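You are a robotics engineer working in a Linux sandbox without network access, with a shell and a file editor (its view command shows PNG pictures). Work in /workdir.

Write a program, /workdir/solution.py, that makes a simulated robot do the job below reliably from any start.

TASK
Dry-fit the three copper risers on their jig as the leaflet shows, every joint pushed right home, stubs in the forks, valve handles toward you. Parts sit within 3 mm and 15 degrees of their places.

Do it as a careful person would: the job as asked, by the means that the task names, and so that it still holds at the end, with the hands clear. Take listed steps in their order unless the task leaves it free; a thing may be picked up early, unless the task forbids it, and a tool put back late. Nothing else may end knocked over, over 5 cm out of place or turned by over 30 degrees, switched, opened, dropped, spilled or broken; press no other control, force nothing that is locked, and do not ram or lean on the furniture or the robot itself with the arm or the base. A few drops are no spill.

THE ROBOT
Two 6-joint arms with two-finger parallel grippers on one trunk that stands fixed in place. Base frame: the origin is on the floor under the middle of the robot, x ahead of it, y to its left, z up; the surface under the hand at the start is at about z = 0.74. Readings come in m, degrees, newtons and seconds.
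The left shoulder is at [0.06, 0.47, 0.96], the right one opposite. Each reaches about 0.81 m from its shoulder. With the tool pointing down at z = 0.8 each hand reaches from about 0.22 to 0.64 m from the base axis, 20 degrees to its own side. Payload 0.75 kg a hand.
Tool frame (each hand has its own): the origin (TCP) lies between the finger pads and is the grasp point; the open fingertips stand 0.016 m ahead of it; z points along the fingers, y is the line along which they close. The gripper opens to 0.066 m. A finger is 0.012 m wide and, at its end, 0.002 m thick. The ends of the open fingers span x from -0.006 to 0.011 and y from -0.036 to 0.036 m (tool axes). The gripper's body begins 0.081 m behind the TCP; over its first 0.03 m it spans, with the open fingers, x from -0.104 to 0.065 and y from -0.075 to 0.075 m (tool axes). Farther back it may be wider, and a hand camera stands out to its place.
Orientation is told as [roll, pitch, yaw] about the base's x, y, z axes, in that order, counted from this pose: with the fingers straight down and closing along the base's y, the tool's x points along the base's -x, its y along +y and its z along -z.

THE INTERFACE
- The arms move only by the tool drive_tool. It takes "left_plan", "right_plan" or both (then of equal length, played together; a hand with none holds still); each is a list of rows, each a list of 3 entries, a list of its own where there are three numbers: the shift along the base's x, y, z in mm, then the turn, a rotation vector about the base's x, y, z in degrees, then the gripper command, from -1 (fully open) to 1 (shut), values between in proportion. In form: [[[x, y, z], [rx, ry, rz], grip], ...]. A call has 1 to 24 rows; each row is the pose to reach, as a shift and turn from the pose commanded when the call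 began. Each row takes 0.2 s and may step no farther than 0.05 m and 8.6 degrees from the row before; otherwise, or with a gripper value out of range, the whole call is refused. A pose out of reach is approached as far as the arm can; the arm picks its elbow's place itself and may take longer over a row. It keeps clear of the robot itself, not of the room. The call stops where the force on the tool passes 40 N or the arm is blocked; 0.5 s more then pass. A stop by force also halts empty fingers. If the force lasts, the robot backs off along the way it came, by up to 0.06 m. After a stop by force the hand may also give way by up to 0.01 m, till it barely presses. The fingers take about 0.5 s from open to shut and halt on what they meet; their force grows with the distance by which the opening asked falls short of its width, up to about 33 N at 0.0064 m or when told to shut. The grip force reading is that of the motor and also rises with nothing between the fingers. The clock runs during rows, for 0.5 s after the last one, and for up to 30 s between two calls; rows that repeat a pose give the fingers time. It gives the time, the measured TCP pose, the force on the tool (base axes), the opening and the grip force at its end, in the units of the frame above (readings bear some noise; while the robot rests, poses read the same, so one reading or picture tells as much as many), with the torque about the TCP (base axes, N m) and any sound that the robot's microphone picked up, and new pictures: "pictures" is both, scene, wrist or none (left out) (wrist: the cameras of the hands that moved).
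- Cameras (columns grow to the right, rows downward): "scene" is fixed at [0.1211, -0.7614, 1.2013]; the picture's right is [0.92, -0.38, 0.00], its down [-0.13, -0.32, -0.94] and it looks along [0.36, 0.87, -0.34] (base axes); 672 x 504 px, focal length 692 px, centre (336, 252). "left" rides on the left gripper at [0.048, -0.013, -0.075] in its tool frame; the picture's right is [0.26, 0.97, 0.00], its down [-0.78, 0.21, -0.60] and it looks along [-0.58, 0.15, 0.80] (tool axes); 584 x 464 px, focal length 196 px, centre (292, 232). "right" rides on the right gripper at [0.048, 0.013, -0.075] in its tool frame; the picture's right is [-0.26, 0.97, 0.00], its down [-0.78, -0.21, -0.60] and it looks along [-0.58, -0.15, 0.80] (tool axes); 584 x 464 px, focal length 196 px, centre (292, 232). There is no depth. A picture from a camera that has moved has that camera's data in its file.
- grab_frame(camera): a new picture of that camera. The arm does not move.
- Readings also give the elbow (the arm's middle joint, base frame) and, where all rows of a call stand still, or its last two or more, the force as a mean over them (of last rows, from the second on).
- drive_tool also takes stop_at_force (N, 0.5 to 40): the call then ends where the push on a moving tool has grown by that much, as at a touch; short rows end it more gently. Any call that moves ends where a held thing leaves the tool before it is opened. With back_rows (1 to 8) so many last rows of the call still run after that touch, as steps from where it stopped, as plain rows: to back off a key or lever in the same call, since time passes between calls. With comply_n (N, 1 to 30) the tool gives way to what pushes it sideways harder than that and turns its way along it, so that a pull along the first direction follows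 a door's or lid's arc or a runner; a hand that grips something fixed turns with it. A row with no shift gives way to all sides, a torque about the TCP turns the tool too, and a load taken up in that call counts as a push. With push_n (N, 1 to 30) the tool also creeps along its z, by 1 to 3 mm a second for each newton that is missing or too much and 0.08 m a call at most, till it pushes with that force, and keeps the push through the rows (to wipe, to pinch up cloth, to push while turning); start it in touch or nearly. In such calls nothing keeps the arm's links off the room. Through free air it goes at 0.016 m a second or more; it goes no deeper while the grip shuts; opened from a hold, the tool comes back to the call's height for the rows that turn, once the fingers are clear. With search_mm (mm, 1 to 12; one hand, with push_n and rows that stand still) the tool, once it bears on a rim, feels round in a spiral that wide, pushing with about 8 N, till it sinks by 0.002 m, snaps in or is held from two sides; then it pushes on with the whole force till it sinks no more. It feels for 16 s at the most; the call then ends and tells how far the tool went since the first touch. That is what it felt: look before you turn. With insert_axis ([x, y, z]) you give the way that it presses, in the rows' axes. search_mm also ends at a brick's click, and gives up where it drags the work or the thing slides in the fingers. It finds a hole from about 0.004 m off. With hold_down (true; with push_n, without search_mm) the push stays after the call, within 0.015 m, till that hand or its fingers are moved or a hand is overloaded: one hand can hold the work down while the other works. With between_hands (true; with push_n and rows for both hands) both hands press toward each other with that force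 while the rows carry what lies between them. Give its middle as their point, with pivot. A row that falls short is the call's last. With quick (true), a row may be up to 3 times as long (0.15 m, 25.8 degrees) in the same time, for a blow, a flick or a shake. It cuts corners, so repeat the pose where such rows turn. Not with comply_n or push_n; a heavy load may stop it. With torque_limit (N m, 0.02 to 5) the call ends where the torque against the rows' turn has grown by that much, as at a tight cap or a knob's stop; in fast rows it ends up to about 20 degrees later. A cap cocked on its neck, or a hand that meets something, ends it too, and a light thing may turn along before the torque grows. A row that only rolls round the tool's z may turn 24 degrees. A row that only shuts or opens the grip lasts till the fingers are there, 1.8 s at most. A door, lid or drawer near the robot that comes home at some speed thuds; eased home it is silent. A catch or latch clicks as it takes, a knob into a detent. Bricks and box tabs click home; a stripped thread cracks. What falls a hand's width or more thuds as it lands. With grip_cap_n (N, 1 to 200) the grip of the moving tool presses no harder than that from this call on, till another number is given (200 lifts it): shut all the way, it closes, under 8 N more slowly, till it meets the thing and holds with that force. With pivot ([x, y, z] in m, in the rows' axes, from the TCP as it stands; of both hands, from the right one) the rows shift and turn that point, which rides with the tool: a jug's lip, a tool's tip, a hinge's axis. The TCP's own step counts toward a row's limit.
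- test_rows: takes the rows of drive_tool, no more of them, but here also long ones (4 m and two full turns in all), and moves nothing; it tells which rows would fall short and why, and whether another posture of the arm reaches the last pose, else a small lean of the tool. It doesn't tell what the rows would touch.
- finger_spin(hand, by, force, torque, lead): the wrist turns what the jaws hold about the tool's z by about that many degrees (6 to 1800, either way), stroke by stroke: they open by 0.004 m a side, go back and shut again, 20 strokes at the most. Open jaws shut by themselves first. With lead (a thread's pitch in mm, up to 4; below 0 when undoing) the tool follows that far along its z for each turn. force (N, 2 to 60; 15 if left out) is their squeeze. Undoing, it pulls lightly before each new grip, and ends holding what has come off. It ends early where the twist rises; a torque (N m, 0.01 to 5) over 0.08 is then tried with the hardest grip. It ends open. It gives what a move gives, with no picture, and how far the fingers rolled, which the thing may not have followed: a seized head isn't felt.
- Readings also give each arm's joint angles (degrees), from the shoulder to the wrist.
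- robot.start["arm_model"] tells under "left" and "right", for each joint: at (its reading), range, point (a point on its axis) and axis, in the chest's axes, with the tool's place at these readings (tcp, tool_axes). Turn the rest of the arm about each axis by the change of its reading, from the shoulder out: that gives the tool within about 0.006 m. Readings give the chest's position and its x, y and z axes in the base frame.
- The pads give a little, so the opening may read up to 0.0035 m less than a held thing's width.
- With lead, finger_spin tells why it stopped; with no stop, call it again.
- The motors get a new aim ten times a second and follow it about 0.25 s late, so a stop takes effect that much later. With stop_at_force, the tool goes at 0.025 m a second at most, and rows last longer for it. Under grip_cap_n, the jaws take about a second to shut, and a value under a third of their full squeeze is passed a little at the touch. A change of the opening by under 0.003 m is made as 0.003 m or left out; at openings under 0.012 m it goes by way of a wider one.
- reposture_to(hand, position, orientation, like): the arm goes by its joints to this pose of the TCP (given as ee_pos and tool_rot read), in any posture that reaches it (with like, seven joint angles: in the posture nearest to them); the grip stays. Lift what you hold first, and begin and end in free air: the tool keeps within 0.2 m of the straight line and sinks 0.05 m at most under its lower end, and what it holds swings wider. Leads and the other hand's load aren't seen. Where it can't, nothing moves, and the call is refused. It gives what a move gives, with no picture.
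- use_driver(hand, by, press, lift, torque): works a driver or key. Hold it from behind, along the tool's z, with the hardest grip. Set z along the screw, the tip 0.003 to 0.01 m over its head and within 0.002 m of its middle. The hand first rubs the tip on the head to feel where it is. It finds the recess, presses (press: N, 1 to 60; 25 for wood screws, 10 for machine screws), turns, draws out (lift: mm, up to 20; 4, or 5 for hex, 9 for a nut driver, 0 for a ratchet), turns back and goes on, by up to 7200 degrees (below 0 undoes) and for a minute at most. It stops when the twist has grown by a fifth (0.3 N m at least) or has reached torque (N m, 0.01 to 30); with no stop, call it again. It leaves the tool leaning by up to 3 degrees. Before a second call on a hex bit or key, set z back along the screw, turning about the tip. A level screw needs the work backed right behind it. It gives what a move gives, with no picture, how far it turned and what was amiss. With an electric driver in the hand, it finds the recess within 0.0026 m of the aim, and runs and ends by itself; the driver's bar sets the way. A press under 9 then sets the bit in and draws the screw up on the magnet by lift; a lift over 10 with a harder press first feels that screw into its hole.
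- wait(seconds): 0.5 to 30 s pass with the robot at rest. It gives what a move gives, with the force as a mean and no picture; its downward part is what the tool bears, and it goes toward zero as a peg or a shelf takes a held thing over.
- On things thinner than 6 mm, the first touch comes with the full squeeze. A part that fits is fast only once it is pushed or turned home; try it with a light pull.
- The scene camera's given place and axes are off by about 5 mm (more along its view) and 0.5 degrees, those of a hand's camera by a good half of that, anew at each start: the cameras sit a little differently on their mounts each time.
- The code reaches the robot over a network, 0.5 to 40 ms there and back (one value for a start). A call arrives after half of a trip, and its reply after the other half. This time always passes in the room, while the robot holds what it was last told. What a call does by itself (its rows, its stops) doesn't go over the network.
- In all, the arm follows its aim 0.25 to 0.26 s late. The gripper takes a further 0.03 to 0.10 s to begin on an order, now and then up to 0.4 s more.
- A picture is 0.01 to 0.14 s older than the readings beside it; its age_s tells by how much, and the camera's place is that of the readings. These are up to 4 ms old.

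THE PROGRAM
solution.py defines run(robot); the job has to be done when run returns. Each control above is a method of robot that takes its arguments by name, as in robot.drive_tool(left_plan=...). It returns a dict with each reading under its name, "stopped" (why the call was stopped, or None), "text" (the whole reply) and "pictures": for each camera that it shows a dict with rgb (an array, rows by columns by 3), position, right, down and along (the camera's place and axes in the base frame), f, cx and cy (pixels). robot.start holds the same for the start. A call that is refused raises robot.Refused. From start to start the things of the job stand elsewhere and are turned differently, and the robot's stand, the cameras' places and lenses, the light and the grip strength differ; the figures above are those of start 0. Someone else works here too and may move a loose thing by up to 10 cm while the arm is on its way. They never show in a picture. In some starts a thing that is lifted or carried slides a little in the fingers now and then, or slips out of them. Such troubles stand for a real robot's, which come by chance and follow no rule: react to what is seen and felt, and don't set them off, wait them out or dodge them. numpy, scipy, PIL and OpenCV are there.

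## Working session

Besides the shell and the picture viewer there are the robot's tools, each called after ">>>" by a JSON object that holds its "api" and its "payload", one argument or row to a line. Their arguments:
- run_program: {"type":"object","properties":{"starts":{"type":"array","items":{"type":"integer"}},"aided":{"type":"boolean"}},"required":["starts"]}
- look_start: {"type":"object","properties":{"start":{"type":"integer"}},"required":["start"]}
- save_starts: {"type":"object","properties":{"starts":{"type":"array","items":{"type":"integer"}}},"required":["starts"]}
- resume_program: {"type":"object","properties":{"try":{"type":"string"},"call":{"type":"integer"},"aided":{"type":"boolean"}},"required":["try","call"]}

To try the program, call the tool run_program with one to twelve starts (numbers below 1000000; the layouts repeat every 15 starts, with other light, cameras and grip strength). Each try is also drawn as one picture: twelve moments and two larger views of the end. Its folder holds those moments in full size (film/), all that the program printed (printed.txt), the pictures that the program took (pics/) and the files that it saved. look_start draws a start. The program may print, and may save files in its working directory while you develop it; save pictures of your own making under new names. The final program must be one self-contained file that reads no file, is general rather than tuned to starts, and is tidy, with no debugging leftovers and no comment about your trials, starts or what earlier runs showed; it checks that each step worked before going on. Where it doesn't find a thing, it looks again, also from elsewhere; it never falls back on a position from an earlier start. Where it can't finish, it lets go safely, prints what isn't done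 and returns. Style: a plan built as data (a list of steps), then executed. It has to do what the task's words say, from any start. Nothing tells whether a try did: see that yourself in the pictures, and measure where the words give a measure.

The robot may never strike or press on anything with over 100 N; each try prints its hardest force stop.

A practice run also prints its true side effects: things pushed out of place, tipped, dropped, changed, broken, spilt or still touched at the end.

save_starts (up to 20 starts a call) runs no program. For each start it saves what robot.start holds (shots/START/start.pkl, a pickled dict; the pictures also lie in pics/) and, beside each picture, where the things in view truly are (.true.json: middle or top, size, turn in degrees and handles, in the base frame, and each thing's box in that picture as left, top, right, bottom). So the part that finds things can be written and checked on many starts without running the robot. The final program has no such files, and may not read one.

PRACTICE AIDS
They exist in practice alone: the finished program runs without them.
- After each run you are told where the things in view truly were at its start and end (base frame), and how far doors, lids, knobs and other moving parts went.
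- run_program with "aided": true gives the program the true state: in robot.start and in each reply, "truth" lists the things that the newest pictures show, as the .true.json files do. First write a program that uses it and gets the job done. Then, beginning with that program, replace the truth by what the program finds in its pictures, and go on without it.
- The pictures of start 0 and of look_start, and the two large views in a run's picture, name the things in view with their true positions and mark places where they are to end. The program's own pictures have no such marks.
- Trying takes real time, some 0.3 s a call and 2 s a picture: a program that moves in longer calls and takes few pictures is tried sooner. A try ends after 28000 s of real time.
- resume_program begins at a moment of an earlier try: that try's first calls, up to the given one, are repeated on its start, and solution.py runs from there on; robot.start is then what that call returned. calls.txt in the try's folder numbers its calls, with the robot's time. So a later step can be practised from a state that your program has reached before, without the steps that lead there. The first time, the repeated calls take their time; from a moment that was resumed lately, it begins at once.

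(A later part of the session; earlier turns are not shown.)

```bash
cd /workdir && cat src/a_base.py src/b_shapes.py
```

```text
"""Dry-fits the three copper risers on their jig.

Both hands first photograph the bench. The pictures calibrate the arms and give the places of the jig, the
leaflet and the parts. Then the steps in PLAN are done in turn: one hand brings a part to its joint, the other
hand's camera measures part and joint, and the part is eased in, pushed home and checked in new pictures.

Lengths are in metres and angles in radians, except in the tables of shapes (mm) and where a name says degrees.
"""
import itertools
from collections import Counter, namedtuple
from contextlib import contextmanager, suppress
from functools import cache, cached_property

import cv2
import numpy as np
from scipy.linalg import block_diag
from scipy.ndimage import uniform_filter1d
from scipy.sparse.csgraph import dijkstra
from scipy.spatial import ConvexHull
from scipy.spatial.transform import Rotation

MM, DEG = 1e-3, np.pi / 180
X, Y, Z = np.eye(3)
RNG = np.random.default_rng(0)


class Trouble(Exception):
    """A step did not work out."""


class Missing(Trouble):
    """The map has no part of a kind that is needed."""


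class NoWay(Trouble):
    """An arm finds no clear way to its goal."""


class Unjoined(Trouble):
    """A part has not entered its joint."""


class Lost(Trouble):
    """A part is not where the map has it."""

    def __init__(self, part):
        super().__init__(f"a {part.name} is not where it was")
        self.part = part


# ---------------------------------------------------------------- frames

def norm(v):
    return np.linalg.norm(v, axis=-1)


def unit(v):
    return v / np.maximum(norm(v), 1e-12)[..., None]


def turn(axis, angle):
    """Rotation matrices about a coordinate axis (0, 1 or 2)."""
    c, s = np.cos(angle), np.sin(angle)
    i, j = (axis + 1) % 3, (axis + 2) % 3
    R = np.zeros(np.shape(angle) + (3, 3))
    R[..., axis, axis], R[..., i, i], R[..., j, j], R[..., j, i], R[..., i, j] = 1, c, c, s, -s
    return R


def from_rotvec(w):
    return Rotation.from_rotvec(w).as_matrix()


def to_rotvec(R):
    return Rotation.from_matrix(R).as_rotvec()


def frame(R=np.eye(3), p=(0, 0, 0)):
    T = np.zeros(np.broadcast_shapes(np.shape(R)[:-2], np.shape(p)[:-1]) + (4, 4))
    T[..., :3, :3], T[..., :3, 3], T[..., 3, 3] = R, p, 1
    return T


def shift(p):
    return frame(p=p)


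def inv(T):
    R = np.swapaxes(T[..., :3, :3], -1, -2)
    return frame(R, -(R @ T[..., :3, 3:])[..., 0])


def apply(T, points):
    return np.asarray(points) @ T[:3, :3].T + T[:3, 3]


def placed(T, points):
    """Points carried by frames, one frame to each point."""
    return (T[..., :3, :3] @ np.asarray(points)[..., None])[..., 0] + T[..., :3, 3]


def twisted(T, x):
    """T shifted by x[:3] and turned about its own origin by x[3:]."""
    return frame(from_rotvec(x[3:]) @ T[:3, :3], T[:3, 3] + x[:3])


def twist_between(A, B):
    return np.r_[B[:3, 3] - A[:3, 3], to_rotvec(B[:3, :3] @ A[:3, :3].T)]


def angle_between(a, b):
    return np.arccos(np.clip((unit(a) * unit(b)).sum(-1), -1, 1))


def swing(a, b):
    """The least rotation that takes direction a to direction b."""
    return from_rotvec(unit(np.cross(a, b)) * angle_between(a, b)[..., None])


def grid(*axes):
    return [a.ravel() for a in np.meshgrid(*axes, indexing="ij")]


def leaning(azimuth, tilt, roll):
    """Tool axes that lean from straight down toward an azimuth. Roll 0 has the camera under the fingers."""
    return turn(2, azimuth) @ turn(1, -tilt) @ np.diag([-1.0, 1, -1]) @ turn(2, roll)


# ---------------------------------------------------------------- arm kinematics

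UPPER, FORE, HAND, CRANK = np.hypot(0.3, 0.06), 0.3, 0.1997, np.arctan2(0.06, 0.3)
TOOL_AXES = turn(1, np.pi / 2)
LOWEST = np.radians([-120, -80, 20, -171, 12, -171])
HIGHEST = np.radians([120, 69.5, 165, 171, 120, 171])


def chain(shoulder, q):
    """Tool frame, and a point and the direction of each joint's axis."""
    q = np.moveaxis(q, -1, 0)
    waist = turn(2, q[0])
    elbow = shoulder + (waist @ turn(1, q[1] + CRANK))[..., 2] * UPPER
    fore = waist @ turn(1, q[1] + q[2] - np.pi / 2) @ turn(0, q[3])
    wrist = elbow + fore[..., 0] * FORE
    hand = fore @ turn(1, q[4]) @ turn(0, q[5])
    base = shoulder + 0 * elbow
    points = np.stack([base, base, elbow, wrist, wrist, wrist], -2)
    axes = np.stack([waist[..., 2], waist[..., 1], waist[..., 1], fore[..., 0], fore[..., 1], hand[..., 0]], -2)
    return frame(hand @ TOOL_AXES, wrist + hand[..., 0] * HAND), points, axes


def inverse(shoulder, T):
    """Joint angles for tool frames, with the wrist bent the positive way; NaN out of reach."""
    w = T[..., :3, 3] - T[..., :3, 2] * HAND - shoulder
    cosine = (norm(w) ** 2 - UPPER ** 2 - FORE ** 2) / (2 * UPPER * FORE)
    bend = np.arccos(np.where(np.abs(cosine) < 1, cosine, np.nan))
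    waist = np.arctan2(w[..., 1], w[..., 0])
    lift = np.arctan2(norm(w[..., :2]), w[..., 2]) - np.arctan2(FORE * np.sin(bend), UPPER + FORE * cosine)
    M = turn(1, np.pi / 2 - lift - bend) @ turn(2, -waist) @ T[..., :3, :3] @ TOOL_AXES.T
    return np.stack([waist, lift - CRANK, bend + CRANK, np.arctan2(M[..., 1, 0], -M[..., 2, 0]),
                     np.arccos(M[..., 0, 0].clip(-1, 1)), np.arctan2(M[..., 0, 1], M[..., 0, 2])], -1)


def strain(q):
    """How awkward postures are: 0 well inside the joints' ranges, infinite outside."""
    room = np.nan_to_num(np.minimum(q - LOWEST, HIGHEST - q), nan=-1) / DEG
    cost = (np.clip(1 - room / [20, 15, 30, 15, 15, 15], 0, 1) ** 2).sum(-1)
    return np.where(room.min(-1) > 0, cost, np.inf)


# ---------------------------------------------------------------- solids
# A solid tells its distance from points, whether it hides them, its surface, and its outline as seen from an eye.

GLINT = 0.2 * MM  # polished sides mirror what lies behind them, and so look this much thinner


class Rod:
    """A cylinder from a to b. `lines` names its visible edges: s sides, a and b rims, A and B bores."""

    def __init__(self, a, b, diameter, lines="sab", bore=0):
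        self.a, self.b, self.lines = np.array(a) * MM, np.array(b) * MM, lines
        self.radius, self.bore, self.length = diameter * MM / 2, bore * MM / 2, norm(self.b - self.a)
        self.axis = unit(self.b - self.a)
        self.across = np.linalg.svd(self.axis[None])[2][1:]
        self.corners = np.vstack([end + self.radius * self.ring(1, 0.4) for end in (self.a, self.b)])

    def ring(self, radius, step):
        t = np.linspace(0, 2 * np.pi, max(8, int(2 * np.pi * radius / step)), endpoint=False)
        return np.c_[np.cos(t), np.sin(t)] @ self.across

    def surface(self, step):
        ring = self.ring(self.radius, step)
        return np.vstack([c + self.radius * ring for c in np.linspace(self.a, self.b, int(self.length / step) + 2)]
                         + [c + self.radius / 2 * ring[::2] for c in (self.a, self.b)])

    def distance(self, points):
        d = points - self.a
        along = d @ self.axis
        side = np.sqrt(np.maximum(np.einsum("ij,ij->i", d, d) - along ** 2, 0)) - self.radius
        end = np.abs(along - self.length / 2) - self.length / 2
        return np.minimum(np.maximum(side, end), 0) + np.sqrt(np.maximum(side, 0) ** 2 + np.maximum(end, 0) ** 2)

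    def hides(self, points, eye, grow):
        o, d = points - self.a, eye - points
        o_along, d_along = o @ self.axis, d @ self.axis + 1e-12
        o, d = o - o_along[..., None] * self.axis, d - d_along[..., None] * self.axis
        a, b, c = (d * d).sum(-1) + 1e-15, (o * d).sum(-1), (o * o).sum(-1) - (self.radius + grow) ** 2
        root = np.sqrt(np.maximum(b * b - a * c, 0))
        t0, t1 = (-grow - o_along) / d_along, (self.length + grow - o_along) / d_along
        enter = np.maximum((-b - root) / a, np.minimum(t0, t1))
        leave = np.minimum((-b + root) / a, np.maximum(t0, t1))
        return np.maximum(enter, 0) < np.minimum(leave, 1)

    def outline(self, eye, step):
        """Pairs of points on the edges and the edges' directions there."""
        toward = eye - self.a - (eye - self.a) @ self.axis * self.axis
        if "s" in self.lines and norm(toward) > 1.2 * self.radius:
            c, toward = self.radius / norm(toward), unit(toward)
            n = max(2, int(self.length / step))
            spine = self.a + np.outer((np.arange(n) + 0.5) / n, self.b - self.a)
            for sign in (1, -1):
                out = c * toward + sign * np.sqrt(1 - c * c) * np.cross(self.axis, toward)
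                yield spine + (self.radius - GLINT) * out, np.tile(self.axis, (n, 1))
        for key in self.lines.replace("s", ""):
            radius = self.radius if key.islower() else self.bore
            ring = self.ring(radius, step)
            yield (self.a if key in "aA" else self.b) + radius * ring, np.cross(self.axis, ring)


class Hull:
    """The convex hull of some corners. It shows its sharp edges and its silhouette."""

    def __init__(self, corners, lines=True, sharp=40 * DEG):
        self.corners, self.lines = np.array(corners, float) * MM, lines
        hull = ConvexHull(self.corners)
        self.planes, self.faces = np.unique(hull.equations.round(7), axis=0), self.corners[hull.simplices]
        folds = [(np.delete(hull.simplices[i], k), (i, j)) for i, others in enumerate(hull.neighbors)
                 for k, j in enumerate(others) if i < j and hull.equations[i, :3] @ hull.equations[j, :3] < 0.999]
        ends, sides = np.moveaxis(folds, 1, 0)
        self.edges, self.sides = self.corners[ends], hull.equations[sides]
        self.sharp = angle_between(self.sides[:, 0, :3], self.sides[:, 1, :3]) > sharp

    def surface(self, step):
        u, v = grid(*[np.linspace(0, 1, int(2 * np.ptp(self.corners, axis=0).max() / step) + 2)] * 2)
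        points = np.vstack([self.corners] + [np.linspace(a, b, 60) for a, b in self.edges]
                           + [np.c_[u, v, 1 - u - v][u + v <= 1] @ face for face in self.faces])
        return points[np.unique((points / step).round(), axis=0, return_index=True)[1]]

    def distance(self, points):
        return (self.planes[:, :3] @ points.T + self.planes[:, 3:]).max(0)

    def hides(self, points, eye, grow):
        height = points @ self.planes[:, :3].T + self.planes[:, 3] - grow
        slope = (eye - points) @ self.planes[:, :3].T + 1e-12
        t = -height / slope
        return np.where(slope < 0, t, 0).max(-1).clip(0) < np.where(slope > 0, t, 1).min(-1).clip(max=1)

    def outline(self, eye, step):
        for a, b in self.edges[self.sharp | ((self.sides @ np.r_[eye, 1]).prod(1) < 0)] if self.lines else ():
            n = round(norm(b - a) / step)
            if n:
                yield a + np.outer((np.arange(n) + 0.5) / n, b - a), np.tile(unit(b - a), (n, 1))


def box(xs, ys, zs, lines=True):
    return Hull(list(itertools.product(xs, ys, zs)), lines)


def cushion(xs, ys, zs, radius):
    """A box with rounded edges."""
    inner = np.array(list(itertools.product(*[(low + radius, high - radius) for low, high in (xs, ys, zs)])))
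    ball = unit(np.array([d for d in itertools.product((-1.0, 0, 1), repeat=3) if 0 < np.count_nonzero(d) < 3]))
    return Hull((inner[:, None] + radius * ball).reshape(-1, 3), sharp=np.pi)


def upright(z0, z1, diameter, lines="sab", bore=0):
    return Rod((0, 0, z0), (0, 0, z1), diameter, lines, bore)


def lathe(profile, sides=16):
    """A smooth solid through rings given as (height, diameter)."""
    return Hull([turn(2, 2 * np.pi * i / sides) @ (0, d / 2, z) for z, d in profile for i in range(sides)], sharp=55 * DEG)


class Shape:
    """A union of solids. When it moves, points `step` mm apart stand for it and keep `pad` mm of extra room."""

    def __init__(self, *solids, step=4, pad=0):
        self.solids, self.step, self.pad = solids, step * MM, pad * MM
        corners = np.vstack([s.corners for s in solids])
        self.middle, self.half = (corners.min(0) + corners.max(0)) / 2, np.ptp(corners, axis=0) / 2

    @cached_property
    def skin(self):
        points = np.vstack([s.surface(self.step) for s in self.solids])
        return points[self.distance(points) > -0.5 * MM]

    @cached_property
    def bunches(self):
        bunches = [self.skin]
        while len(bunches[0]) > 20:
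            bunches = [half for b in bunches for half in np.array_split(b[b[:, np.ptp(b, axis=0).argmax()].argsort()], 2)]
        return np.array([np.resize(b, (20, 3)) for b in bunches])

    def distance(self, points):
        return np.min([s.distance(points) for s in self.solids], axis=0)

    def hides(self, T, points, eye, grow):
        back = inv(T)
        points, eye = apply(back, points), apply(back, eye)
        near = norm(np.cross(self.middle - eye, unit(points - eye))) < norm(self.half) + 3 * MM
        if near.any():
            eye = np.broadcast_to(eye, points.shape)[near]
            near[near] = np.any([s.hides(points[near], eye, grow) for s in self.solids], axis=0)
        return near

    def outline(self, T, eye, step):
        eye = apply(inv(T), eye)
        points, directions = zip(*[line for s in self.solids for line in s.outline(eye, step)])
        return apply(T, np.vstack(points)), np.vstack(directions) @ T[:3, :3].T


class Thing:
    """A shape at a place."""

    def __init__(self, name, shape, T):
        self.name, self.shape, self.T = name, shape, T

    @property
    def middle(self):
        return apply(self.T, self.shape.middle)


def clearance(movers, things, enough):
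    """How far, up to `enough`, shapes stay from the things. `movers` pairs each shape with its frames."""
    frames = np.stack([T for _, T in movers], 1)
    if len(frames) > 300:
        return np.concatenate([clearance([(shape, T[batch]) for shape, T in movers], things, enough)
                               for batch in np.array_split(np.arange(len(frames)), len(frames) // 150)])
    owner = np.repeat(np.arange(len(movers)), [len(shape.bunches) for shape, _ in movers])
    bunches, pads = np.vstack([shape.bunches for shape, _ in movers]), np.array([s.pad for s, _ in movers])[owner]
    radii = norm(bunches - bunches.mean(1, keepdims=True)).max(1) + pads
    centres = np.hstack([shape.bunches.mean(1) @ np.swapaxes(T[:, :3, :3], 1, 2) + T[:, None, :3, 3] for shape, T in movers])
    room = np.full(len(frames), enough)
    for thing in things if len(frames) else ():
        back, shape = inv(thing.T), thing.shape
        local = apply(back, centres.reshape(-1, 3)).reshape(centres.shape)
        x, y, z = np.moveaxis(np.abs(local - shape.middle) - shape.half, -1, 0)
        i, k = np.nonzero((np.maximum(np.maximum(x, y), z) - radii < room[:, None]) & (room[:, None] > -5 * MM))
        if len(i):
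            close = shape.distance(local[i, k]) - radii[k] < room[i]
            i, k = i[close], k[close]
            T = back @ frames[i, owner[k]]
            points = bunches[k] @ np.swapaxes(T[:, :3, :3], 1, 2) + T[:, None, :3, 3]
            np.minimum.at(room, i, shape.distance(points.reshape(-1, 3)).reshape(-1, 20).min(1) - pads[k])
    return room


def overlap(part, things, by):
    points = apply(part.T, np.vstack([part.shape.skin] + [solid.corners.mean(0) for solid in part.shape.solids]))
    return any(thing.shape.distance(apply(inv(thing.T), points)).min() < -by for thing in things
               if norm(thing.middle - part.middle) < norm(thing.shape.half) + norm(part.shape.half))


def hidden(points, eye, things, grow=0):
    return np.any([t.shape.hides(t.T, points, eye, grow) for t in things] + [np.zeros(points.shape[:-1], bool)], axis=0)


# ---------------------------------------------------------------- the gripper (tool frame, mm)

FINGERS = [Shape(Hull([(x * k, sign * y, z) for k in (1, -1) for x, ys, z in (
    (5.3, (0.8, 3), 16), (28, (6.6, 27), -50), (20, (8, 27), -76)) for y in ys])) for sign in (1, -1)]
PALM = Shape(box((-25, 25), (-75, 75), (-100, -76)), box((25, 65), (-28, 28), (-105, -68)),
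             box((-110, -25), (-22, 22), (-140, -85)), box((-35, 35), (-40, 40), (-235, -100)), step=11, pad=4)
FOREARM = Shape(Rod((0, 0, 0), (-300, 0, 0), 70), step=22, pad=10)
OPEN = 0.066
EYE, GAZE = np.array([48, 0, -75]) * MM, np.array([-0.59, 0, 0.81])


def hand(T, opening):
    """The gripper's shapes with their frames."""
    return [(PALM, T)] + [(finger, T @ shift(np.multiply.outer(opening, side * Y / 2)))
                          for finger, side in zip(FINGERS, (1, -1))]


def fingers(opening):
    return [Thing("finger", shape, T) for shape, T in hand(np.eye(4), opening)[1:]]


def lowest(T, opening):
    """The height of the gripper's lowest corner."""
    palm, finger = np.vstack([s.corners for s in PALM.solids]), np.vstack([f.solids[0].corners for f in FINGERS])
    return T[:, 2, 3] + np.minimum((palm @ T[:, 2, :3].T).min(0) - 2 * PALM.pad,
                                   (finger @ T[:, 2, :3].T).min(0) - np.abs(T[:, 2, 1]) * opening / 2)


# ---------------------------------------------------------------- the kit (mm)

SOCKET, PIPE, BORE, SLEEVE = 12.7, 15.9, 14.0, 17.3
RISERS = {"hot": 80, "cold": 0, "return": -80}
COLLAR, BOARD, LEG = 22, 18, 28.5


class Kind(Shape):
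    """A kind of part. Its origin is the middle of the end that goes on first, and it goes on along its -z.

    `holds` are the places to take it by (middle, axis, width, degrees between grasps round the axis),
    `flip` turns it into its own likeness, and `rests` are the ways it stands or lies on the bench.
    """

    def __init__(self, solids, holds, rests, flip=None, round=True):
        super().__init__(*solids)
        self.holds, self.round = holds, round
        self.likenesses = np.array([np.eye(4)] + ([] if flip is None else [flip]))
        self.rests = [frame(R, -(R @ self.middle) * (1, 1, 0) - Z * (self.skin @ R[2]).min()) for R in rests]

    def spins_freely(self, T):
        """Whether turning the part about the vertical changes nothing."""
        return self.round and abs(T[2, 2]) > 0.9

    @cached_property
    def grasps(self):
        """The ways to hold the part with no other touch: tool frame, width held, and the middle of the hold."""
        rows = []
        for middle, axis, diameter, step in self.holds:
            spin, lean, past = grid(np.arange(0, 360, 360 if self.round else step), np.arange(-170, 181, 10), (2, 8, 12))
            R = swing(Z, axis) @ turn(2, spin * DEG) @ leaning(0, lean * DEG, 0)
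            rows += [(T, diameter * MM, middle * MM) for T in frame(R, (middle - R[:, :, 2] * past[:, None]) * MM)]
        grasps = np.rec.array(rows, dtype=[("tool", float, (4, 4)), ("width", float), ("middle", float, 3)])
        for back, wider, need in ((0, 0, -0.3), (0, 10, 2), (15, 10, 2), (30, 10, 2)):
            movers = hand(grasps.tool @ shift(-back * MM * Z), grasps.width + wider * MM)
            grasps = grasps[clearance(movers, [Thing("", self, np.eye(4))], 3 * MM) > need * MM]
        return grasps

    @cached_property
    def carrying(self):
        """What each grasp costs for carrying: a shallow hold, a hold far from the middle."""
        grasps = self.grasps
        return (norm(grasps.middle - grasps.tool[:, :3, 3]) / (14 * MM)) ** 2 + norm(grasps.middle - self.middle) / (60 * MM)

    @cached_property
    def joining(self):
        """What each grasp costs at a joint: also a long lever, and a poor view of the joint from the hand's camera."""
        grasps = self.grasps
        eyes = placed(grasps.tool, EYE)
        toward = unit(eyes * (1, 1, 0) + 1e-6)
        probes = np.stack([(10 * np.cos(a) * toward + 10 * np.sin(a) * np.cross(Z, toward) + z * Z) * MM
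                           for a in (-1.3, 0, 1.3) for z in (3, -5)], 1)
        local = placed(inv(grasps.tool)[:, None], probes)
        unseen = (hidden(local, EYE, fingers(np.median(grasps.width)), 2 * MM) | (angle_between(local - EYE, GAZE) > 47 * DEG)
                  | self.hides(np.eye(4), probes, eyes[:, None], -1.5 * MM))
        return (self.carrying + norm(grasps.middle) / (18 * MM) + 4 * grasps.tool[:, 2, 1] ** 2
                + 4 * unseen.mean(1) + 3 * unit(eyes)[:, 2] ** 4)


STANDING, LYING, FLAT = np.eye(3), turn(1, np.pi / 2), turn(0, np.pi / 2)


def on_axis(heights, diameter):
    return [(z * Z, Z, diameter, 15) for z in heights]


def end_for_end(length):
    return frame(turn(0, np.pi), length * MM * Z)


def tube(length, rests):
    return Kind([upright(0, length, PIPE, "sabAB", BORE)], on_axis(np.arange(length - 6, 10, -7), PIPE),
                rests, end_for_end(length))


def tee():
    return Kind([upright(0, SOCKET, SLEEVE, "saA", 16), upright(SOCKET, 50 - SOCKET, 16.2, "s"),
                 upright(50 - SOCKET, 50, SLEEVE, "sbB", 16), Rod((0, 0, 25), (SOCKET - 25, 0, 25), 16.2, "s"),
                 Rod((SOCKET - 25, 0, 25), (-25, 0, 25), SLEEVE, "sbB", 16)],
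                on_axis((6, 44), SLEEVE) + [(np.array([-19, 0, 25]), X, SLEEVE, 15)], [FLAT, STANDING], end_for_end(50), False)


def elbow():
    t, r = np.linspace(0, np.pi / 2, 5), LEG - SOCKET
    bend = np.c_[r * np.cos(t) - r, 0 * t, SOCKET + r * np.sin(t)]
    return Kind([upright(0, SOCKET, SLEEVE, "saA", 16), Rod((-r, 0, LEG), (-LEG, 0, LEG), SLEEVE, "sbB", 16)]
                + [Rod(a, b, 16.2, "s") for a, b in zip(bend, bend[1:])],
                on_axis([7], SLEEVE) + [(np.array([7 - LEG, 0, LEG]), X, SLEEVE, 15)], [FLAT, turn(1, 129 * DEG)],
                frame(np.array([Z, -Y, X]), LEG * MM * (Z - X)), False)


def valve():
    wing = [(x, y * side, 24.5 + z * end) for side in (-1, 1) for end in (-1, 1) for x, y, z in (
        (-18, 2.8, 0), (-21.8, 2.6, 19.4), (-23.6, 2.2, 21), (-32, 2.2, 21), (-34.4, 2.2, 19.8), (-35.3, 2.2, 17), (-33.6, 2.9, 17))]
    return Kind([upright(0, 14, 21.8, "sa"), upright(14, 27.8, 26, "sa"), lathe([(27.8, 29), (36.2, 29)], 6),
                 upright(36.2, 49, 21.8, "sbB", 19.3), cushion((-34, -15.5), (-7, 7), (17.5, 31.5), 1.5), Hull(wing, sharp=np.pi)],
                on_axis((7, 43), 21.8) + on_axis([20], 25.5) + [(np.array([-29, 0, 38]), Z, 5.8, 180)],
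                [STANDING, FLAT, FLAT.T], None, False)


def arrester():
    return Kind([upright(0, 23, 15.7, "sa"), lathe([(22, 15), (26, 26.2), (71.2, 26.2), (76, 22.4), (78.5, 12.2), (79.3, 5)], 20)],
                on_axis((33, 42, 51, 60, 66), 26), [STANDING, LYING])


JIG = Shape(box((-80, 35), (-120, 120), (-BOARD, 0)), *[Rod((0, y, 0), (0, y, 4), 48, "b") for y in RISERS.values()],
            *[box((-50, -46), y + np.array(ys), zs) for y in RISERS.values()
              for ys, zs in (((-14, 14), (0, 79)), ((-14, -9), (79, 93)), ((9, 14), (79, 93)))])
FLANGE = Shape(upright(4, COLLAR, 22.3, "sbB", 16))
FLANGES = {riser: shift(np.array([0, y, 25 - LEG if riser == "return" else 0]) * MM) for riser, y in RISERS.items()}
DEPTHS = {"medium tube": 11.7, "cap": 13.7}
TOPS = {"flange": COLLAR, "medium tube": 65, "long tube": 95, "short tube": 45, "tee": 50, "red valve": 49, "blue valve": 49}
BRANCHES = {"tee": 25, "elbow": LEG}
KINDS = {
    "medium tube": tube(65, [STANDING, LYING]), "long tube": tube(95, [LYING]),
    "short tube": tube(45, [STANDING, LYING]), "tee": tee(), "elbow": elbow(),
    "cap": Kind([upright(0, 14.5, SLEEVE)], on_axis((8, 11), SLEEVE), [STANDING, LYING]),
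    "red valve": valve(), "blue valve": valve(), "arrester": arrester(),
}


def depth(part):
    """How deep a part goes into its joint, by its name."""
    return DEPTHS.get(part, SOCKET) * MM


def outlet(base, part):
    """Where a part sits when it is home, in the frame of the one that takes it (both by name)."""
    if part == "long tube":
        return frame(turn(1, -np.pi / 2), np.array([SOCKET - BRANCHES[base], 0, BRANCHES[base]]) * MM)
    return shift((TOPS[base] * MM - depth(part)) * Z)


# What stands fixed round the jig, in the jig's frame: the bench, the tube rack and cradle, and the next stations.
BENCH_HEIGHT = 0.74
BENCH = Shape(box((-312, 500), (-900, 900), (-60, -BOARD), False))
RACK = Shape(box((-155, 32), (152, 239), (-BOARD, 10)))
RACK_HOLES = shift(np.array([(x, y, -12.5) for x in (-137, -89, -41, 7) for y in (172, 218)]) * MM)
CRADLE = Shape(box((-125, 13), (-218, -160), (-BOARD, -12)))
NEIGHBOURS = [Shape(box(xs, ys, (-BOARD, top), False)) for xs, ys, top in (
    ((-136, -10), (304, 357), 78), ((-10, 50), (304, 357), 28), ((-58, 58), (400, 700), 150), ((-180, -128), (380, 700), 60),
    ((-258, -222), (332, 700), 10), ((-270, -148), (-362, -260), 14), ((-98, 18), (-340, -302), 40), ((-200, 60), (-700, -380), 110))]
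PLINTH = Shape(box((-300, 205), (-700, 700), (0, 840), False))
```

```bash
cd /workdir && cat src/c_arms.py src/d_vision.py
```

```text
# ---------------------------------------------------------------- driving soft joints

STIFFNESS = np.array([95.0, 265, 300, 67, 120, 30])
FRICTION = np.radians([0.26, 0.09, 0.36, 0.08, 0.06, 0.27])
GEAR_LOSS = np.array([0, 0.53, 0, 0, 0, 0])
MOMENTS = (4.8, 2.7, 0.57)
NUDGE = np.radians([0, 0, 0, 0, 0, 2.0])
PARK = np.radians([0, -20, 100, 0, 80, 0])


class Arm:
    """One arm. `q` is where its joints truly stand, `aim` what the robot has been told, as it counts them."""

    def __init__(self, name, reading):
        self.name, self.sign = name, 1 if name == "right" else -1
        self.shoulder = np.array([0.06, -0.47 * self.sign, 0.96])
        self.offset, self.mount, self.excess = np.zeros((3, 6))
        self.opening, self.held, self.grip, self.grasp, self.bias = OPEN, None, None, None, np.eye(4)
        self.read(reading)
        self.aim = self.counted - self.sag(self.counted) + 0.4 * GEAR_LOSS * np.abs(self.sag(self.counted))
        picture = reading["pictures"][name]
        axes = Rotation.from_matrix(np.array([picture[key] for key in ("right", "down", "along")]).T).as_matrix()
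        self.lens = inv(self.read_pose) @ frame(axes, picture["position"])

    def read(self, reading):
        def get(key):
            return np.array(reading[f"{self.name}_{key}"], float)

        coarse = np.radians(get("joint angles"))[[0, 1, 3, 4, 5, 6]] * [self.sign, 1, 1, self.sign, 1, self.sign]
        R = Rotation.from_euler("xyz", get("tool_rot"), degrees=True).as_matrix() @ leaning(0, 0, 0)
        self.read_pose = frame(R, get("ee_pos"))
        self.counted = coarse
        J = self.jacobian(coarse) / np.array([0.1 * MM] * 3 + [0.04 * DEG] * 3)[:, None]
        miss = twist_between(self.pose(coarse), self.read_pose) / np.array([0.1 * MM] * 3 + [0.04 * DEG] * 3)
        self.counted = coarse + np.linalg.solve(J.T @ J + np.eye(6) / (0.04 * DEG) ** 2, J.T @ miss)
        self.width = float(get("width"))
        if self.held:
            self.held.T = self.pose() @ self.grip

    @property
    def q(self):
        return self.counted + self.offset

    def holds(self):
        """Whether the jaws still stand as wide as the part they took."""
        return bool(self.held) and abs(self.width + MM - self.held.shape.grasps.width[self.grasp]) < 3.5 * MM

    def pose(self, q=None):
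        return chain(self.shoulder, self.q if q is None else q)[0]

    def camera(self, q=None):
        return self.pose(q) @ twisted(self.lens, self.mount)

    def movers(self, q, opening, load=True):
        """The shapes of forearm, gripper and load, with their frames in the postures q."""
        T, points, axes = chain(self.shoulder, q)
        along, across = axes[..., 3, :], axes[..., 4, :]
        forearm = frame(np.stack([along, across, np.cross(along, across)], -1), points[..., 3, :])
        return hand(T, opening) + [(FOREARM, forearm)] + ([(self.held.shape, T @ self.grip)] if load and self.held else [])

    def things(self, q=None):
        return [Thing(self.name, shape, T) for shape, T in self.movers(self.q if q is None else q, self.width, False)]

    def solve(self, T):
        return inverse(self.shoulder, T)

    def jacobian(self, q, point=(0, 0, 0)):
        T, points, axes = chain(self.shoulder, q)
        return np.vstack([np.cross(axes, apply(T, point) - points).T, axes.T])

    def sag(self, q):
        """How far the arm's weight bends each joint."""
        T, points, axes = chain(self.shoulder, q)
        links = (points[..., 2, :] - points[..., 1, :], points[..., 3, :] - points[..., 2, :], T[..., :3, 2])
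        return sum(moment * (axes * np.cross(unit(link), -Z)[..., None, :]).sum(-1) * (np.arange(6) < joints)
                   for link, moment, joints in zip(links, MOMENTS, (2, 3, 6))) / STIFFNESS

    def friction(self, q):
        """How far each joint's aim has to lead it before it moves."""
        return FRICTION + GEAR_LOSS * np.abs(self.sag(q))

    def line(self, T):
        """Postures along the straight line to the tool frame T."""
        A = self.pose()
        x = twist_between(A, T)
        n = int(max(norm(x[:3]) / (8 * MM), norm(x[3:]) / (4 * DEG))) + 1
        path = self.solve(np.array([twisted(A, x * (i + 1) / n) for i in range(n)]))
        if not np.abs(np.diff(np.vstack([self.q, path]), axis=0)).max() < 45 * DEG:
            raise Trouble(f"the {self.name} arm cannot follow a straight line there")
        return path

    def trim(self, start, T, point, axis, slack):
        """A posture close by that puts a point of the tool as T does. Stiff joints stay put where they can."""
        across = np.eye(3) - np.outer(axis, axis)
        W = block_diag(across / (0.25 * MM) + np.outer(axis, axis) / slack, (across + 0.25 * np.outer(axis, axis)) / DEG)
        options = []
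        for moving in itertools.product((False, True), repeat=3):
            q, use = start.copy(), np.array(moving + (True,) * 3)
            for _ in range(3):
                A = self.pose(q)
                miss = W @ np.r_[apply(T, point) - apply(A, point), twist_between(A, T)[3:]]
                J = (W @ self.jacobian(q, point))[:, use]
                damping = 1 / (8 * DEG) ** 2
                step = np.linalg.solve(J.T @ J + damping * np.eye(use.sum()), J.T @ miss + damping * (start - q)[use])
                q[use] += step
            options.append((((miss - J @ step) ** 2).sum() + np.dot(moving, (1, 1, 2.5)), q))
        return min(options, key=lambda option: option[0])[1]

    def paced(self, path, pace):
        """Postures along a path, one for each row, that ease in and out."""
        knots = np.vstack([self.q, path])
        count = (np.abs(np.diff(knots, axis=0)).max(1) / (2 * DEG)).astype(int) + 1
        fine = np.vstack([knots[:1]] + [np.linspace(a, b, n + 1)[1:] for a, b, n in zip(knots, knots[1:], count)])
        T = self.pose(fine)
        steps = np.max([norm(np.diff(T[:, :3, 3], axis=0)) / pace,
                        norm(to_rotvec(T[1:, :3, :3] @ np.swapaxes(T[:-1, :3, :3], 1, 2))) / min(7 * DEG, pace / 0.15),
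                        np.abs(np.diff(fine, axis=0)).max(1) / (10 * DEG)], axis=0)
        s = np.r_[0, np.cumsum(steps + 1e-9)]
        n = int(s[-1] + min(s[-1], 1)) + 1
        speed = np.minimum(np.minimum(np.arange(1, n + 1) / 1.5, np.arange(n, 0, -1) / 2.5), 1)
        at = np.cumsum(speed) / speed.sum() * s[-1]
        return np.stack([np.interp(at, s, column) for column in fine.T], 1)

    def schedule(self, path, pace, push=None):
        """Aims that make the joints follow a path against their friction, and then exert a push or come to ease."""
        rows, slow = self.paced(path, pace), pace < 20 * MM
        driven = np.abs(rows - self.q).max(0) > 0.02 * DEG
        self.excess *= np.exp(-np.abs(rows - self.q).max() / (30 * DEG))
        lead = self.aim + self.sag(self.counted) - self.counted
        friction, aims = self.friction(rows[-1]), []
        ease = ~driven * np.clip(lead + self.excess, -friction - 0.1 * DEG, friction + 0.1 * DEG) - self.excess
        if push is not None:
            ease = ease + self.jacobian(rows[-1], push[1])[:3].T @ push[0] / STIFFNESS

        def add(q, way, rate, until=np.inf):
            nonlocal lead
            while True:
                gap = ease + friction * way * driven - lead
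                lead = lead + gap / max(1, np.abs(gap).max() / rate)
                aims.append(q - self.offset - self.sag(q - self.offset) + lead)
                if np.abs(gap).max() - rate <= until:
                    return

        way = np.sign(rows[0] - self.q)
        if slow and driven[1:3].any():
            add(self.q, way, 0.5 * DEG, 0.2 * DEG)
        for before, q in zip([self.q, *rows], rows):
            way = np.where(np.abs(q - before) > 1e-5, np.sign(q - before), way)
            add(q, way, 0.8 * DEG)
        if driven[:3].any():
            add(rows[-1], way, 0.5 * DEG, 0)
        if push is None:
            for nudge in (1, -1, 0):
                add(rows[-1], 0, 0.35 * DEG)
                aims[-1] += slow * nudge * NUDGE
        return np.array(aims), driven

    def stir(self, q, point, axis, radii):
        """Changes of aim that circle a point of the tool round an axis, by the joints that move easily."""
        J, ease = self.jacobian(q, point), np.array([0.25, 0, 0, 1, 1, 1])
        A = np.vstack([np.linalg.svd(axis[None])[2][1:] @ J[:3], 0.3 * axis @ J[:3], 0.02 * J[3:]]) * ease
        phase = np.arange(len(radii)) + RNG.uniform(0, 2 * np.pi)
        circle = np.c_[np.cos(phase), np.sin(phase)] * np.array(radii)[:, None] * MM
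        changes = ease * (np.linalg.solve(A.T @ A + 0.015 ** 2 * np.eye(6), A.T)[:, :2] @ circle.T).T
        return changes + (ease > 0) * np.clip(3 * np.diff(changes, axis=0, prepend=0), -FRICTION, FRICTION)


class Body:
    """Both arms, and the calls that move them."""

    def __init__(self, robot):
        self.robot = robot
        self.left, self.right = self.arms = [Arm(name, robot.start) for name in ("left", "right")]

    def other(self, arm):
        return self.left if arm is self.right else self.right

    def play(self, aims):
        """Send rows of aims to the robot."""
        count = max(map(len, aims.values()))
        for first in range(0, count, 24):
            plans, ends = {}, {}
            for arm, rows in aims.items():
                rows = rows[np.minimum(np.arange(first, min(first + 24, count)), len(rows) - 1)]
                ends[arm], twists = rows[-1].copy(), [twist_between(arm.pose(arm.aim), T) for T in arm.pose(rows)]
                plans[arm.name + "_plan"] = [[(x[:3] / MM).tolist(), (x[3:] / DEG).tolist(), 1 - 2 * arm.opening / OPEN]
                                             for x in twists]
            try:
                reply = self.robot.drive_tool(**plans)
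            except self.robot.Refused as refusal:
                raise Trouble(f"the robot refuses a move ({refusal})") from None
            for arm in self.arms:
                arm.aim = ends.get(arm, arm.aim)
                arm.read(reply)
            stop = reply["stopped"] or next((key for key in reply if "out of reach" in key), None)
            if stop:
                for arm in aims:
                    arm.aim = arm.counted - (0 if "measured one" in stop else arm.sag(arm.counted))
                raise Trouble(stop)

    def move(self, paths, pace=30 * MM, free=True):
        """Follow joint paths at `pace` per row. Moves through free air teach how far the joints overshoot their goals."""
        plans = {arm: arm.schedule(path, pace) for arm, path in paths.items()}
        self.play({arm: aims for arm, (aims, _) in plans.items()})
        for arm, path in paths.items() if free else ():
            arm.excess += 0.35 * plans[arm][1] * np.clip(arm.q - np.atleast_2d(path)[-1], -0.6 * DEG, 0.6 * DEG)

    def slide(self, arm, T, pace=12 * MM, free=True):
        self.move({arm: arm.line(T)}, pace, free)

    def settle(self, arm, T, point, axis, within, slack):
        """Trim the arm till a point of the tool is where T puts it, `within` across an axis and `slack` along it."""
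        for _ in range(4):
            miss, askew = apply(T, point) - apply(arm.pose(), point), norm(twist_between(arm.pose(), T)[3:])
            if norm(np.cross(miss, axis)) < within and abs(miss @ axis) < slack and askew < 3 * DEG:
                return
            self.move({arm: arm.trim(arm.q, T, point, axis, slack)}, 4 * MM)

    def push(self, arm, T, axis, force, radii=()):
        """Move the held part against an axis to where the tool frame T puts it, add a force, then stir it."""
        tip = arm.grip[:3, 3]
        end = arm.trim(arm.q, T, tip, axis, 0.5 * MM)
        aims = arm.schedule([end], 2.5 * MM, (-force * axis, tip))[0]
        self.play({arm: np.vstack([aims, aims[-1] + arm.stir(end, tip, axis, (*radii, 0))])})

    def ease(self, arm):
        """Take the load off the joints where they stand."""
        self.play({arm: np.linspace(arm.aim, arm.counted - arm.sag(arm.counted), 4)[1:]})

    def set_jaws(self, arm, opening):
        arm.opening = opening
        self.play({arm: np.tile(arm.aim, (2, 1))})


# ---------------------------------------------------------------- pictures

CELL, GRAIN = 2.5 * MM, 0.45 * MM
TONES = np.float32([[0.2, 1.6, 0.5], [0.2, -1.6, 0.5], [0.2, 0, -1]])


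def project(T, focus, points):
    """Where a camera at T sees points, in pixels from the picture's centre."""
    local = placed(inv(T), points)
    return focus * local[..., :2] / np.maximum(local[..., 2:], 1e-4)


def sample(image, pixels):
    flat = pixels.reshape(-1, 2).astype(np.float32)
    padded = np.pad(flat, ((0, -len(flat) % 1024), (0, 0))).reshape(-1, 1024, 2)
    values = cv2.remap(image, padded, None, cv2.INTER_LINEAR, borderMode=cv2.BORDER_REPLICATE)
    return values.reshape(-1, *image.shape[2:])[:len(flat)].reshape(pixels.shape[:-1] + image.shape[2:])


class View:
    """A hand camera's picture, where it was taken from, and the parts of the robot that stood in it."""

    def __init__(self, picture, arm, other):
        self.rgb, self.focus, self.centre = picture["rgb"], picture["f"], np.array([picture["cx"], picture["cy"]]) - 0.5
        self.arm, self.counted, self.T = arm, arm.counted, arm.camera()
        self.screens = arm.things()[1:3] + other.things()

    @cached_property
    def colours(self):
        return cv2.GaussianBlur(self.rgb.astype(np.float32), (0, 0), 0.6) + 20

    @property
    def tones(self):
        return np.log(self.colours) @ TONES

    @property
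    def eye(self):
        return self.T[:3, 3]

    def pixels(self, points):
        return project(self.T, self.focus, points) + self.centre

    def frames(self, points):
        return (np.abs(project(self.T, self.focus, points)) < self.centre - 4).all(-1)

    def covered(self, things):
        """The pixels that show these things."""
        mask = np.zeros(self.rgb.shape[:2], np.uint8)
        for thing in things:
            for solid in thing.shape.solids:
                corners = apply(thing.T, solid.corners)
                if (apply(inv(self.T), corners)[:, 2] > 5 * MM).all():
                    cv2.fillConvexPoly(mask, cv2.convexHull(self.pixels(corners).clip(-3e4, 3e4).astype(np.int32)), 1)
        return mask

    @cached_property
    def unscreened(self):
        return 1 - cv2.dilate(self.covered(self.screens), np.ones((7, 7)))

    def like_most(self, mask, near, far):
        """How much each pixel is like the usual colour within a mask."""
        if mask.sum() < 200:
            return np.zeros(mask.shape, np.float32)
        tones = self.tones
        apart = norm((tones - np.median(tones[mask][::7], axis=0)) * np.float32([0.2, 1, 1]))
        return np.clip((far - apart) / (far - near), 0, 1) * self.unscreened

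    def from_above(self, image, T, size):
        """An image of this view, thrown on a chart of `size` cells in the xy plane of T."""
        K = np.array([[self.focus, 0, self.centre[0]], [0, self.focus, self.centre[1]], [0, 0, 1]])
        H = K @ (inv(self.T) @ T)[:3, [1, 0, 3]] * (CELL, CELL, 1)
        ahead = H[2, 0] * np.arange(size[1]) + H[2, 1] * np.arange(size[0])[:, None] + H[2, 2] > 0.02
        return ahead * cv2.warpPerspective(np.float32(image), H, size[::-1], flags=cv2.INTER_LINEAR | cv2.WARP_INVERSE_MAP)

    def edges(self, thing, things, reach, step):
        """Search across a thing's visible outline, in steps of a pixel or, close up, of GRAIN.

        Gives the outline's points, their steps per metre, and the offsets and strengths of the edges near them.
        """
        points, directions = thing.shape.outline(thing.T, self.eye, step)
        seen = self.frames(points)
        for screens, grow in (([thing], -0.25 * MM), (self.screens, 1.5 * MM), ([t for t in things if t is not thing], 0)):
            if seen.any():
                seen[seen] = ~hidden(points[seen], self.eye, screens, grow)
        if seen.sum() < 3:
            return None
        points, at = points[seen], self.pixels(points[seen])
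        along = unit(self.pixels(points + 1e-4 * directions[seen]) - at)
        across = along[:, ::-1] * (1, -1)
        gain = np.stack([((self.pixels(points + 1e-4 * e) - at) * across).sum(1) / 1e-4 for e in np.eye(3)], 1)
        coarse = np.maximum(norm(gain) * GRAIN, 1)[:, None]
        steps, across, gain = np.arange(-reach - 1, reach + 1.25, 0.5), across * coarse, gain / coarse
        line = at[:, None] + steps[:, None] * across[:, None]
        colours = sum(sample(self.colours, line + k * along[:, None]) for k in (-1, 0, 1)) / 3
        slope = norm((colours[:, 2:] - colours[:, :-2]) / uniform_filter1d(colours, 17, 1, mode="nearest")[:, 1:-1] @ TONES)
        before, here, after = slope[:, :-2], slope[:, 1:-1], slope[:, 2:]
        peak = (here >= before) & (here > after)
        offsets = steps[2:-2] + peak * 0.25 * (before - after) / np.minimum(before - 2 * here + after, -1e-6)
        return points, gain, offsets, peak * here ** 2 / (here ** 2 + 0.06 ** 2)


def spread(axes, mm, degrees, lever=(0, 0, 0)):
    """Root of a frame's covariance: shifts along and turns about the axes, through a point at `lever` from it."""
    root = block_diag(axes * np.multiply(mm, MM), axes * np.multiply(degrees, DEG))
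    root[:3, 3:] = np.cross(lever, root[3:, 3:].T).T
    return root


def fit(views, things, loose, landmarks=(), shaky=(1, 0.25), reach=15):
    """Move the loose things (each with its spread), and the views a little, till outlines lie on edges.

    Tells for each loose thing the share of its outline that was found.
    """
    movers = list(loose) + views
    roots = list(loose.values()) + [spread(np.eye(3), *shaky)] * len(views)
    starts, state = [m.T for m in movers], np.zeros(6 * len(movers))
    slots = {m: slice(6 * i, 6 * i + 6) for i, m in enumerate(movers)}
    for span in (reach, 4):
        rows = []
        for view, thing in itertools.product(views, [*loose, *landmarks]):
            found = view.edges(thing, things, span, (1.5 if thing in loose else 4) * MM)
            if found:
                points, gain, offsets, weights = found
                J = np.zeros((len(points), len(state)))
                for m, sign in ((view, -1), (thing, 1)):
                    if m in slots:
                        J[:, slots[m]] = sign * np.c_[gain, np.cross(points - m.T[:3, 3], gain)] @ roots[movers.index(m)]
                rows.append((J, offsets, weights, np.full(len(J), movers.index(thing) if thing in loose else -1), [view] * len(J)))
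        if not rows:
            return dict.fromkeys(loose, 0)
        J, offsets, weights, owner, seer = map(np.concatenate, zip(*rows))

        def relax(step, use, part, blurs):
            j, o, w, step = J[use], offsets[use], weights[use], step.copy()
            for blur in blurs:
                misses = o - (j @ step)[:, None]
                pull = w * np.exp(-0.5 * (misses / blur) ** 2)
                total = pull.sum(1)
                scaled = j[:, part].T * (0.5 / (total + 0.2))
                H = (scaled * total) @ j[:, part] + np.eye(len(scaled))
                step[part] += np.linalg.solve(H, scaled @ (pull * misses).sum(1) - (state + step)[part])
            return np.log1p(5 * total.clip(max=1)).sum() - ((state + step)[part] ** 2).sum(), step, total

        step = relax(0 * state, owner < 0, slice(None), (2, 2, 1.5, 1.5, 1, 1) if span == reach else (1,))[1]
        for i, thing in enumerate(loose if span == reach else ()):
            use, shifts = owner == i, np.arange(-span, span + 0.1, 0.25)
            use &= use.cumsum() % (use.sum() // 1000 + 1) == 0
            merit = np.log1p(5 * (weights[use, :, None] * np.exp(-0.3 * (offsets[use, :, None] - shifts) ** 2)).max(1))
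            for trusted in (None, *views) if len(views) == 2 else (None,):
                j = J[use & (seer == trusted)][:, slots[thing]]
                guesses, scatter = np.tile(step, (1200, 1)), np.linalg.cholesky(np.linalg.inv(np.eye(6) + 0.1 * j.T @ j))
                guesses[1:, slots[thing]] += 1.4 * RNG.normal(size=(1199, 6)) @ scatter.T
                at = np.clip(np.rint((guesses @ J[use].T + span) * 4), 0, len(shifts) - 1).astype(int)
                score = merit[np.arange(use.sum()), at].sum(1) - (guesses ** 2).sum(1)
                step = max((relax(guess, use, slots[thing], (1.5, 1.5, 1, 1, 0.8, 0.8, 0.8))
                            for guess in [step, *guesses[np.argsort(-score)[:8]]]), key=lambda result: result[0])[1]
        _, step, total = relax(step, owner > -2, slice(None), (1, 1, 0.8, 0.8, 0.7, 0.7))
        state = state + step
        for m, start, root in zip(movers, starts, roots):
            m.T = twisted(start, root @ state[slots[m]])
    return {thing: total[owner == i].clip(max=1).sum() / ((owner == i).sum() + 5) for i, thing in enumerate(loose)}
```

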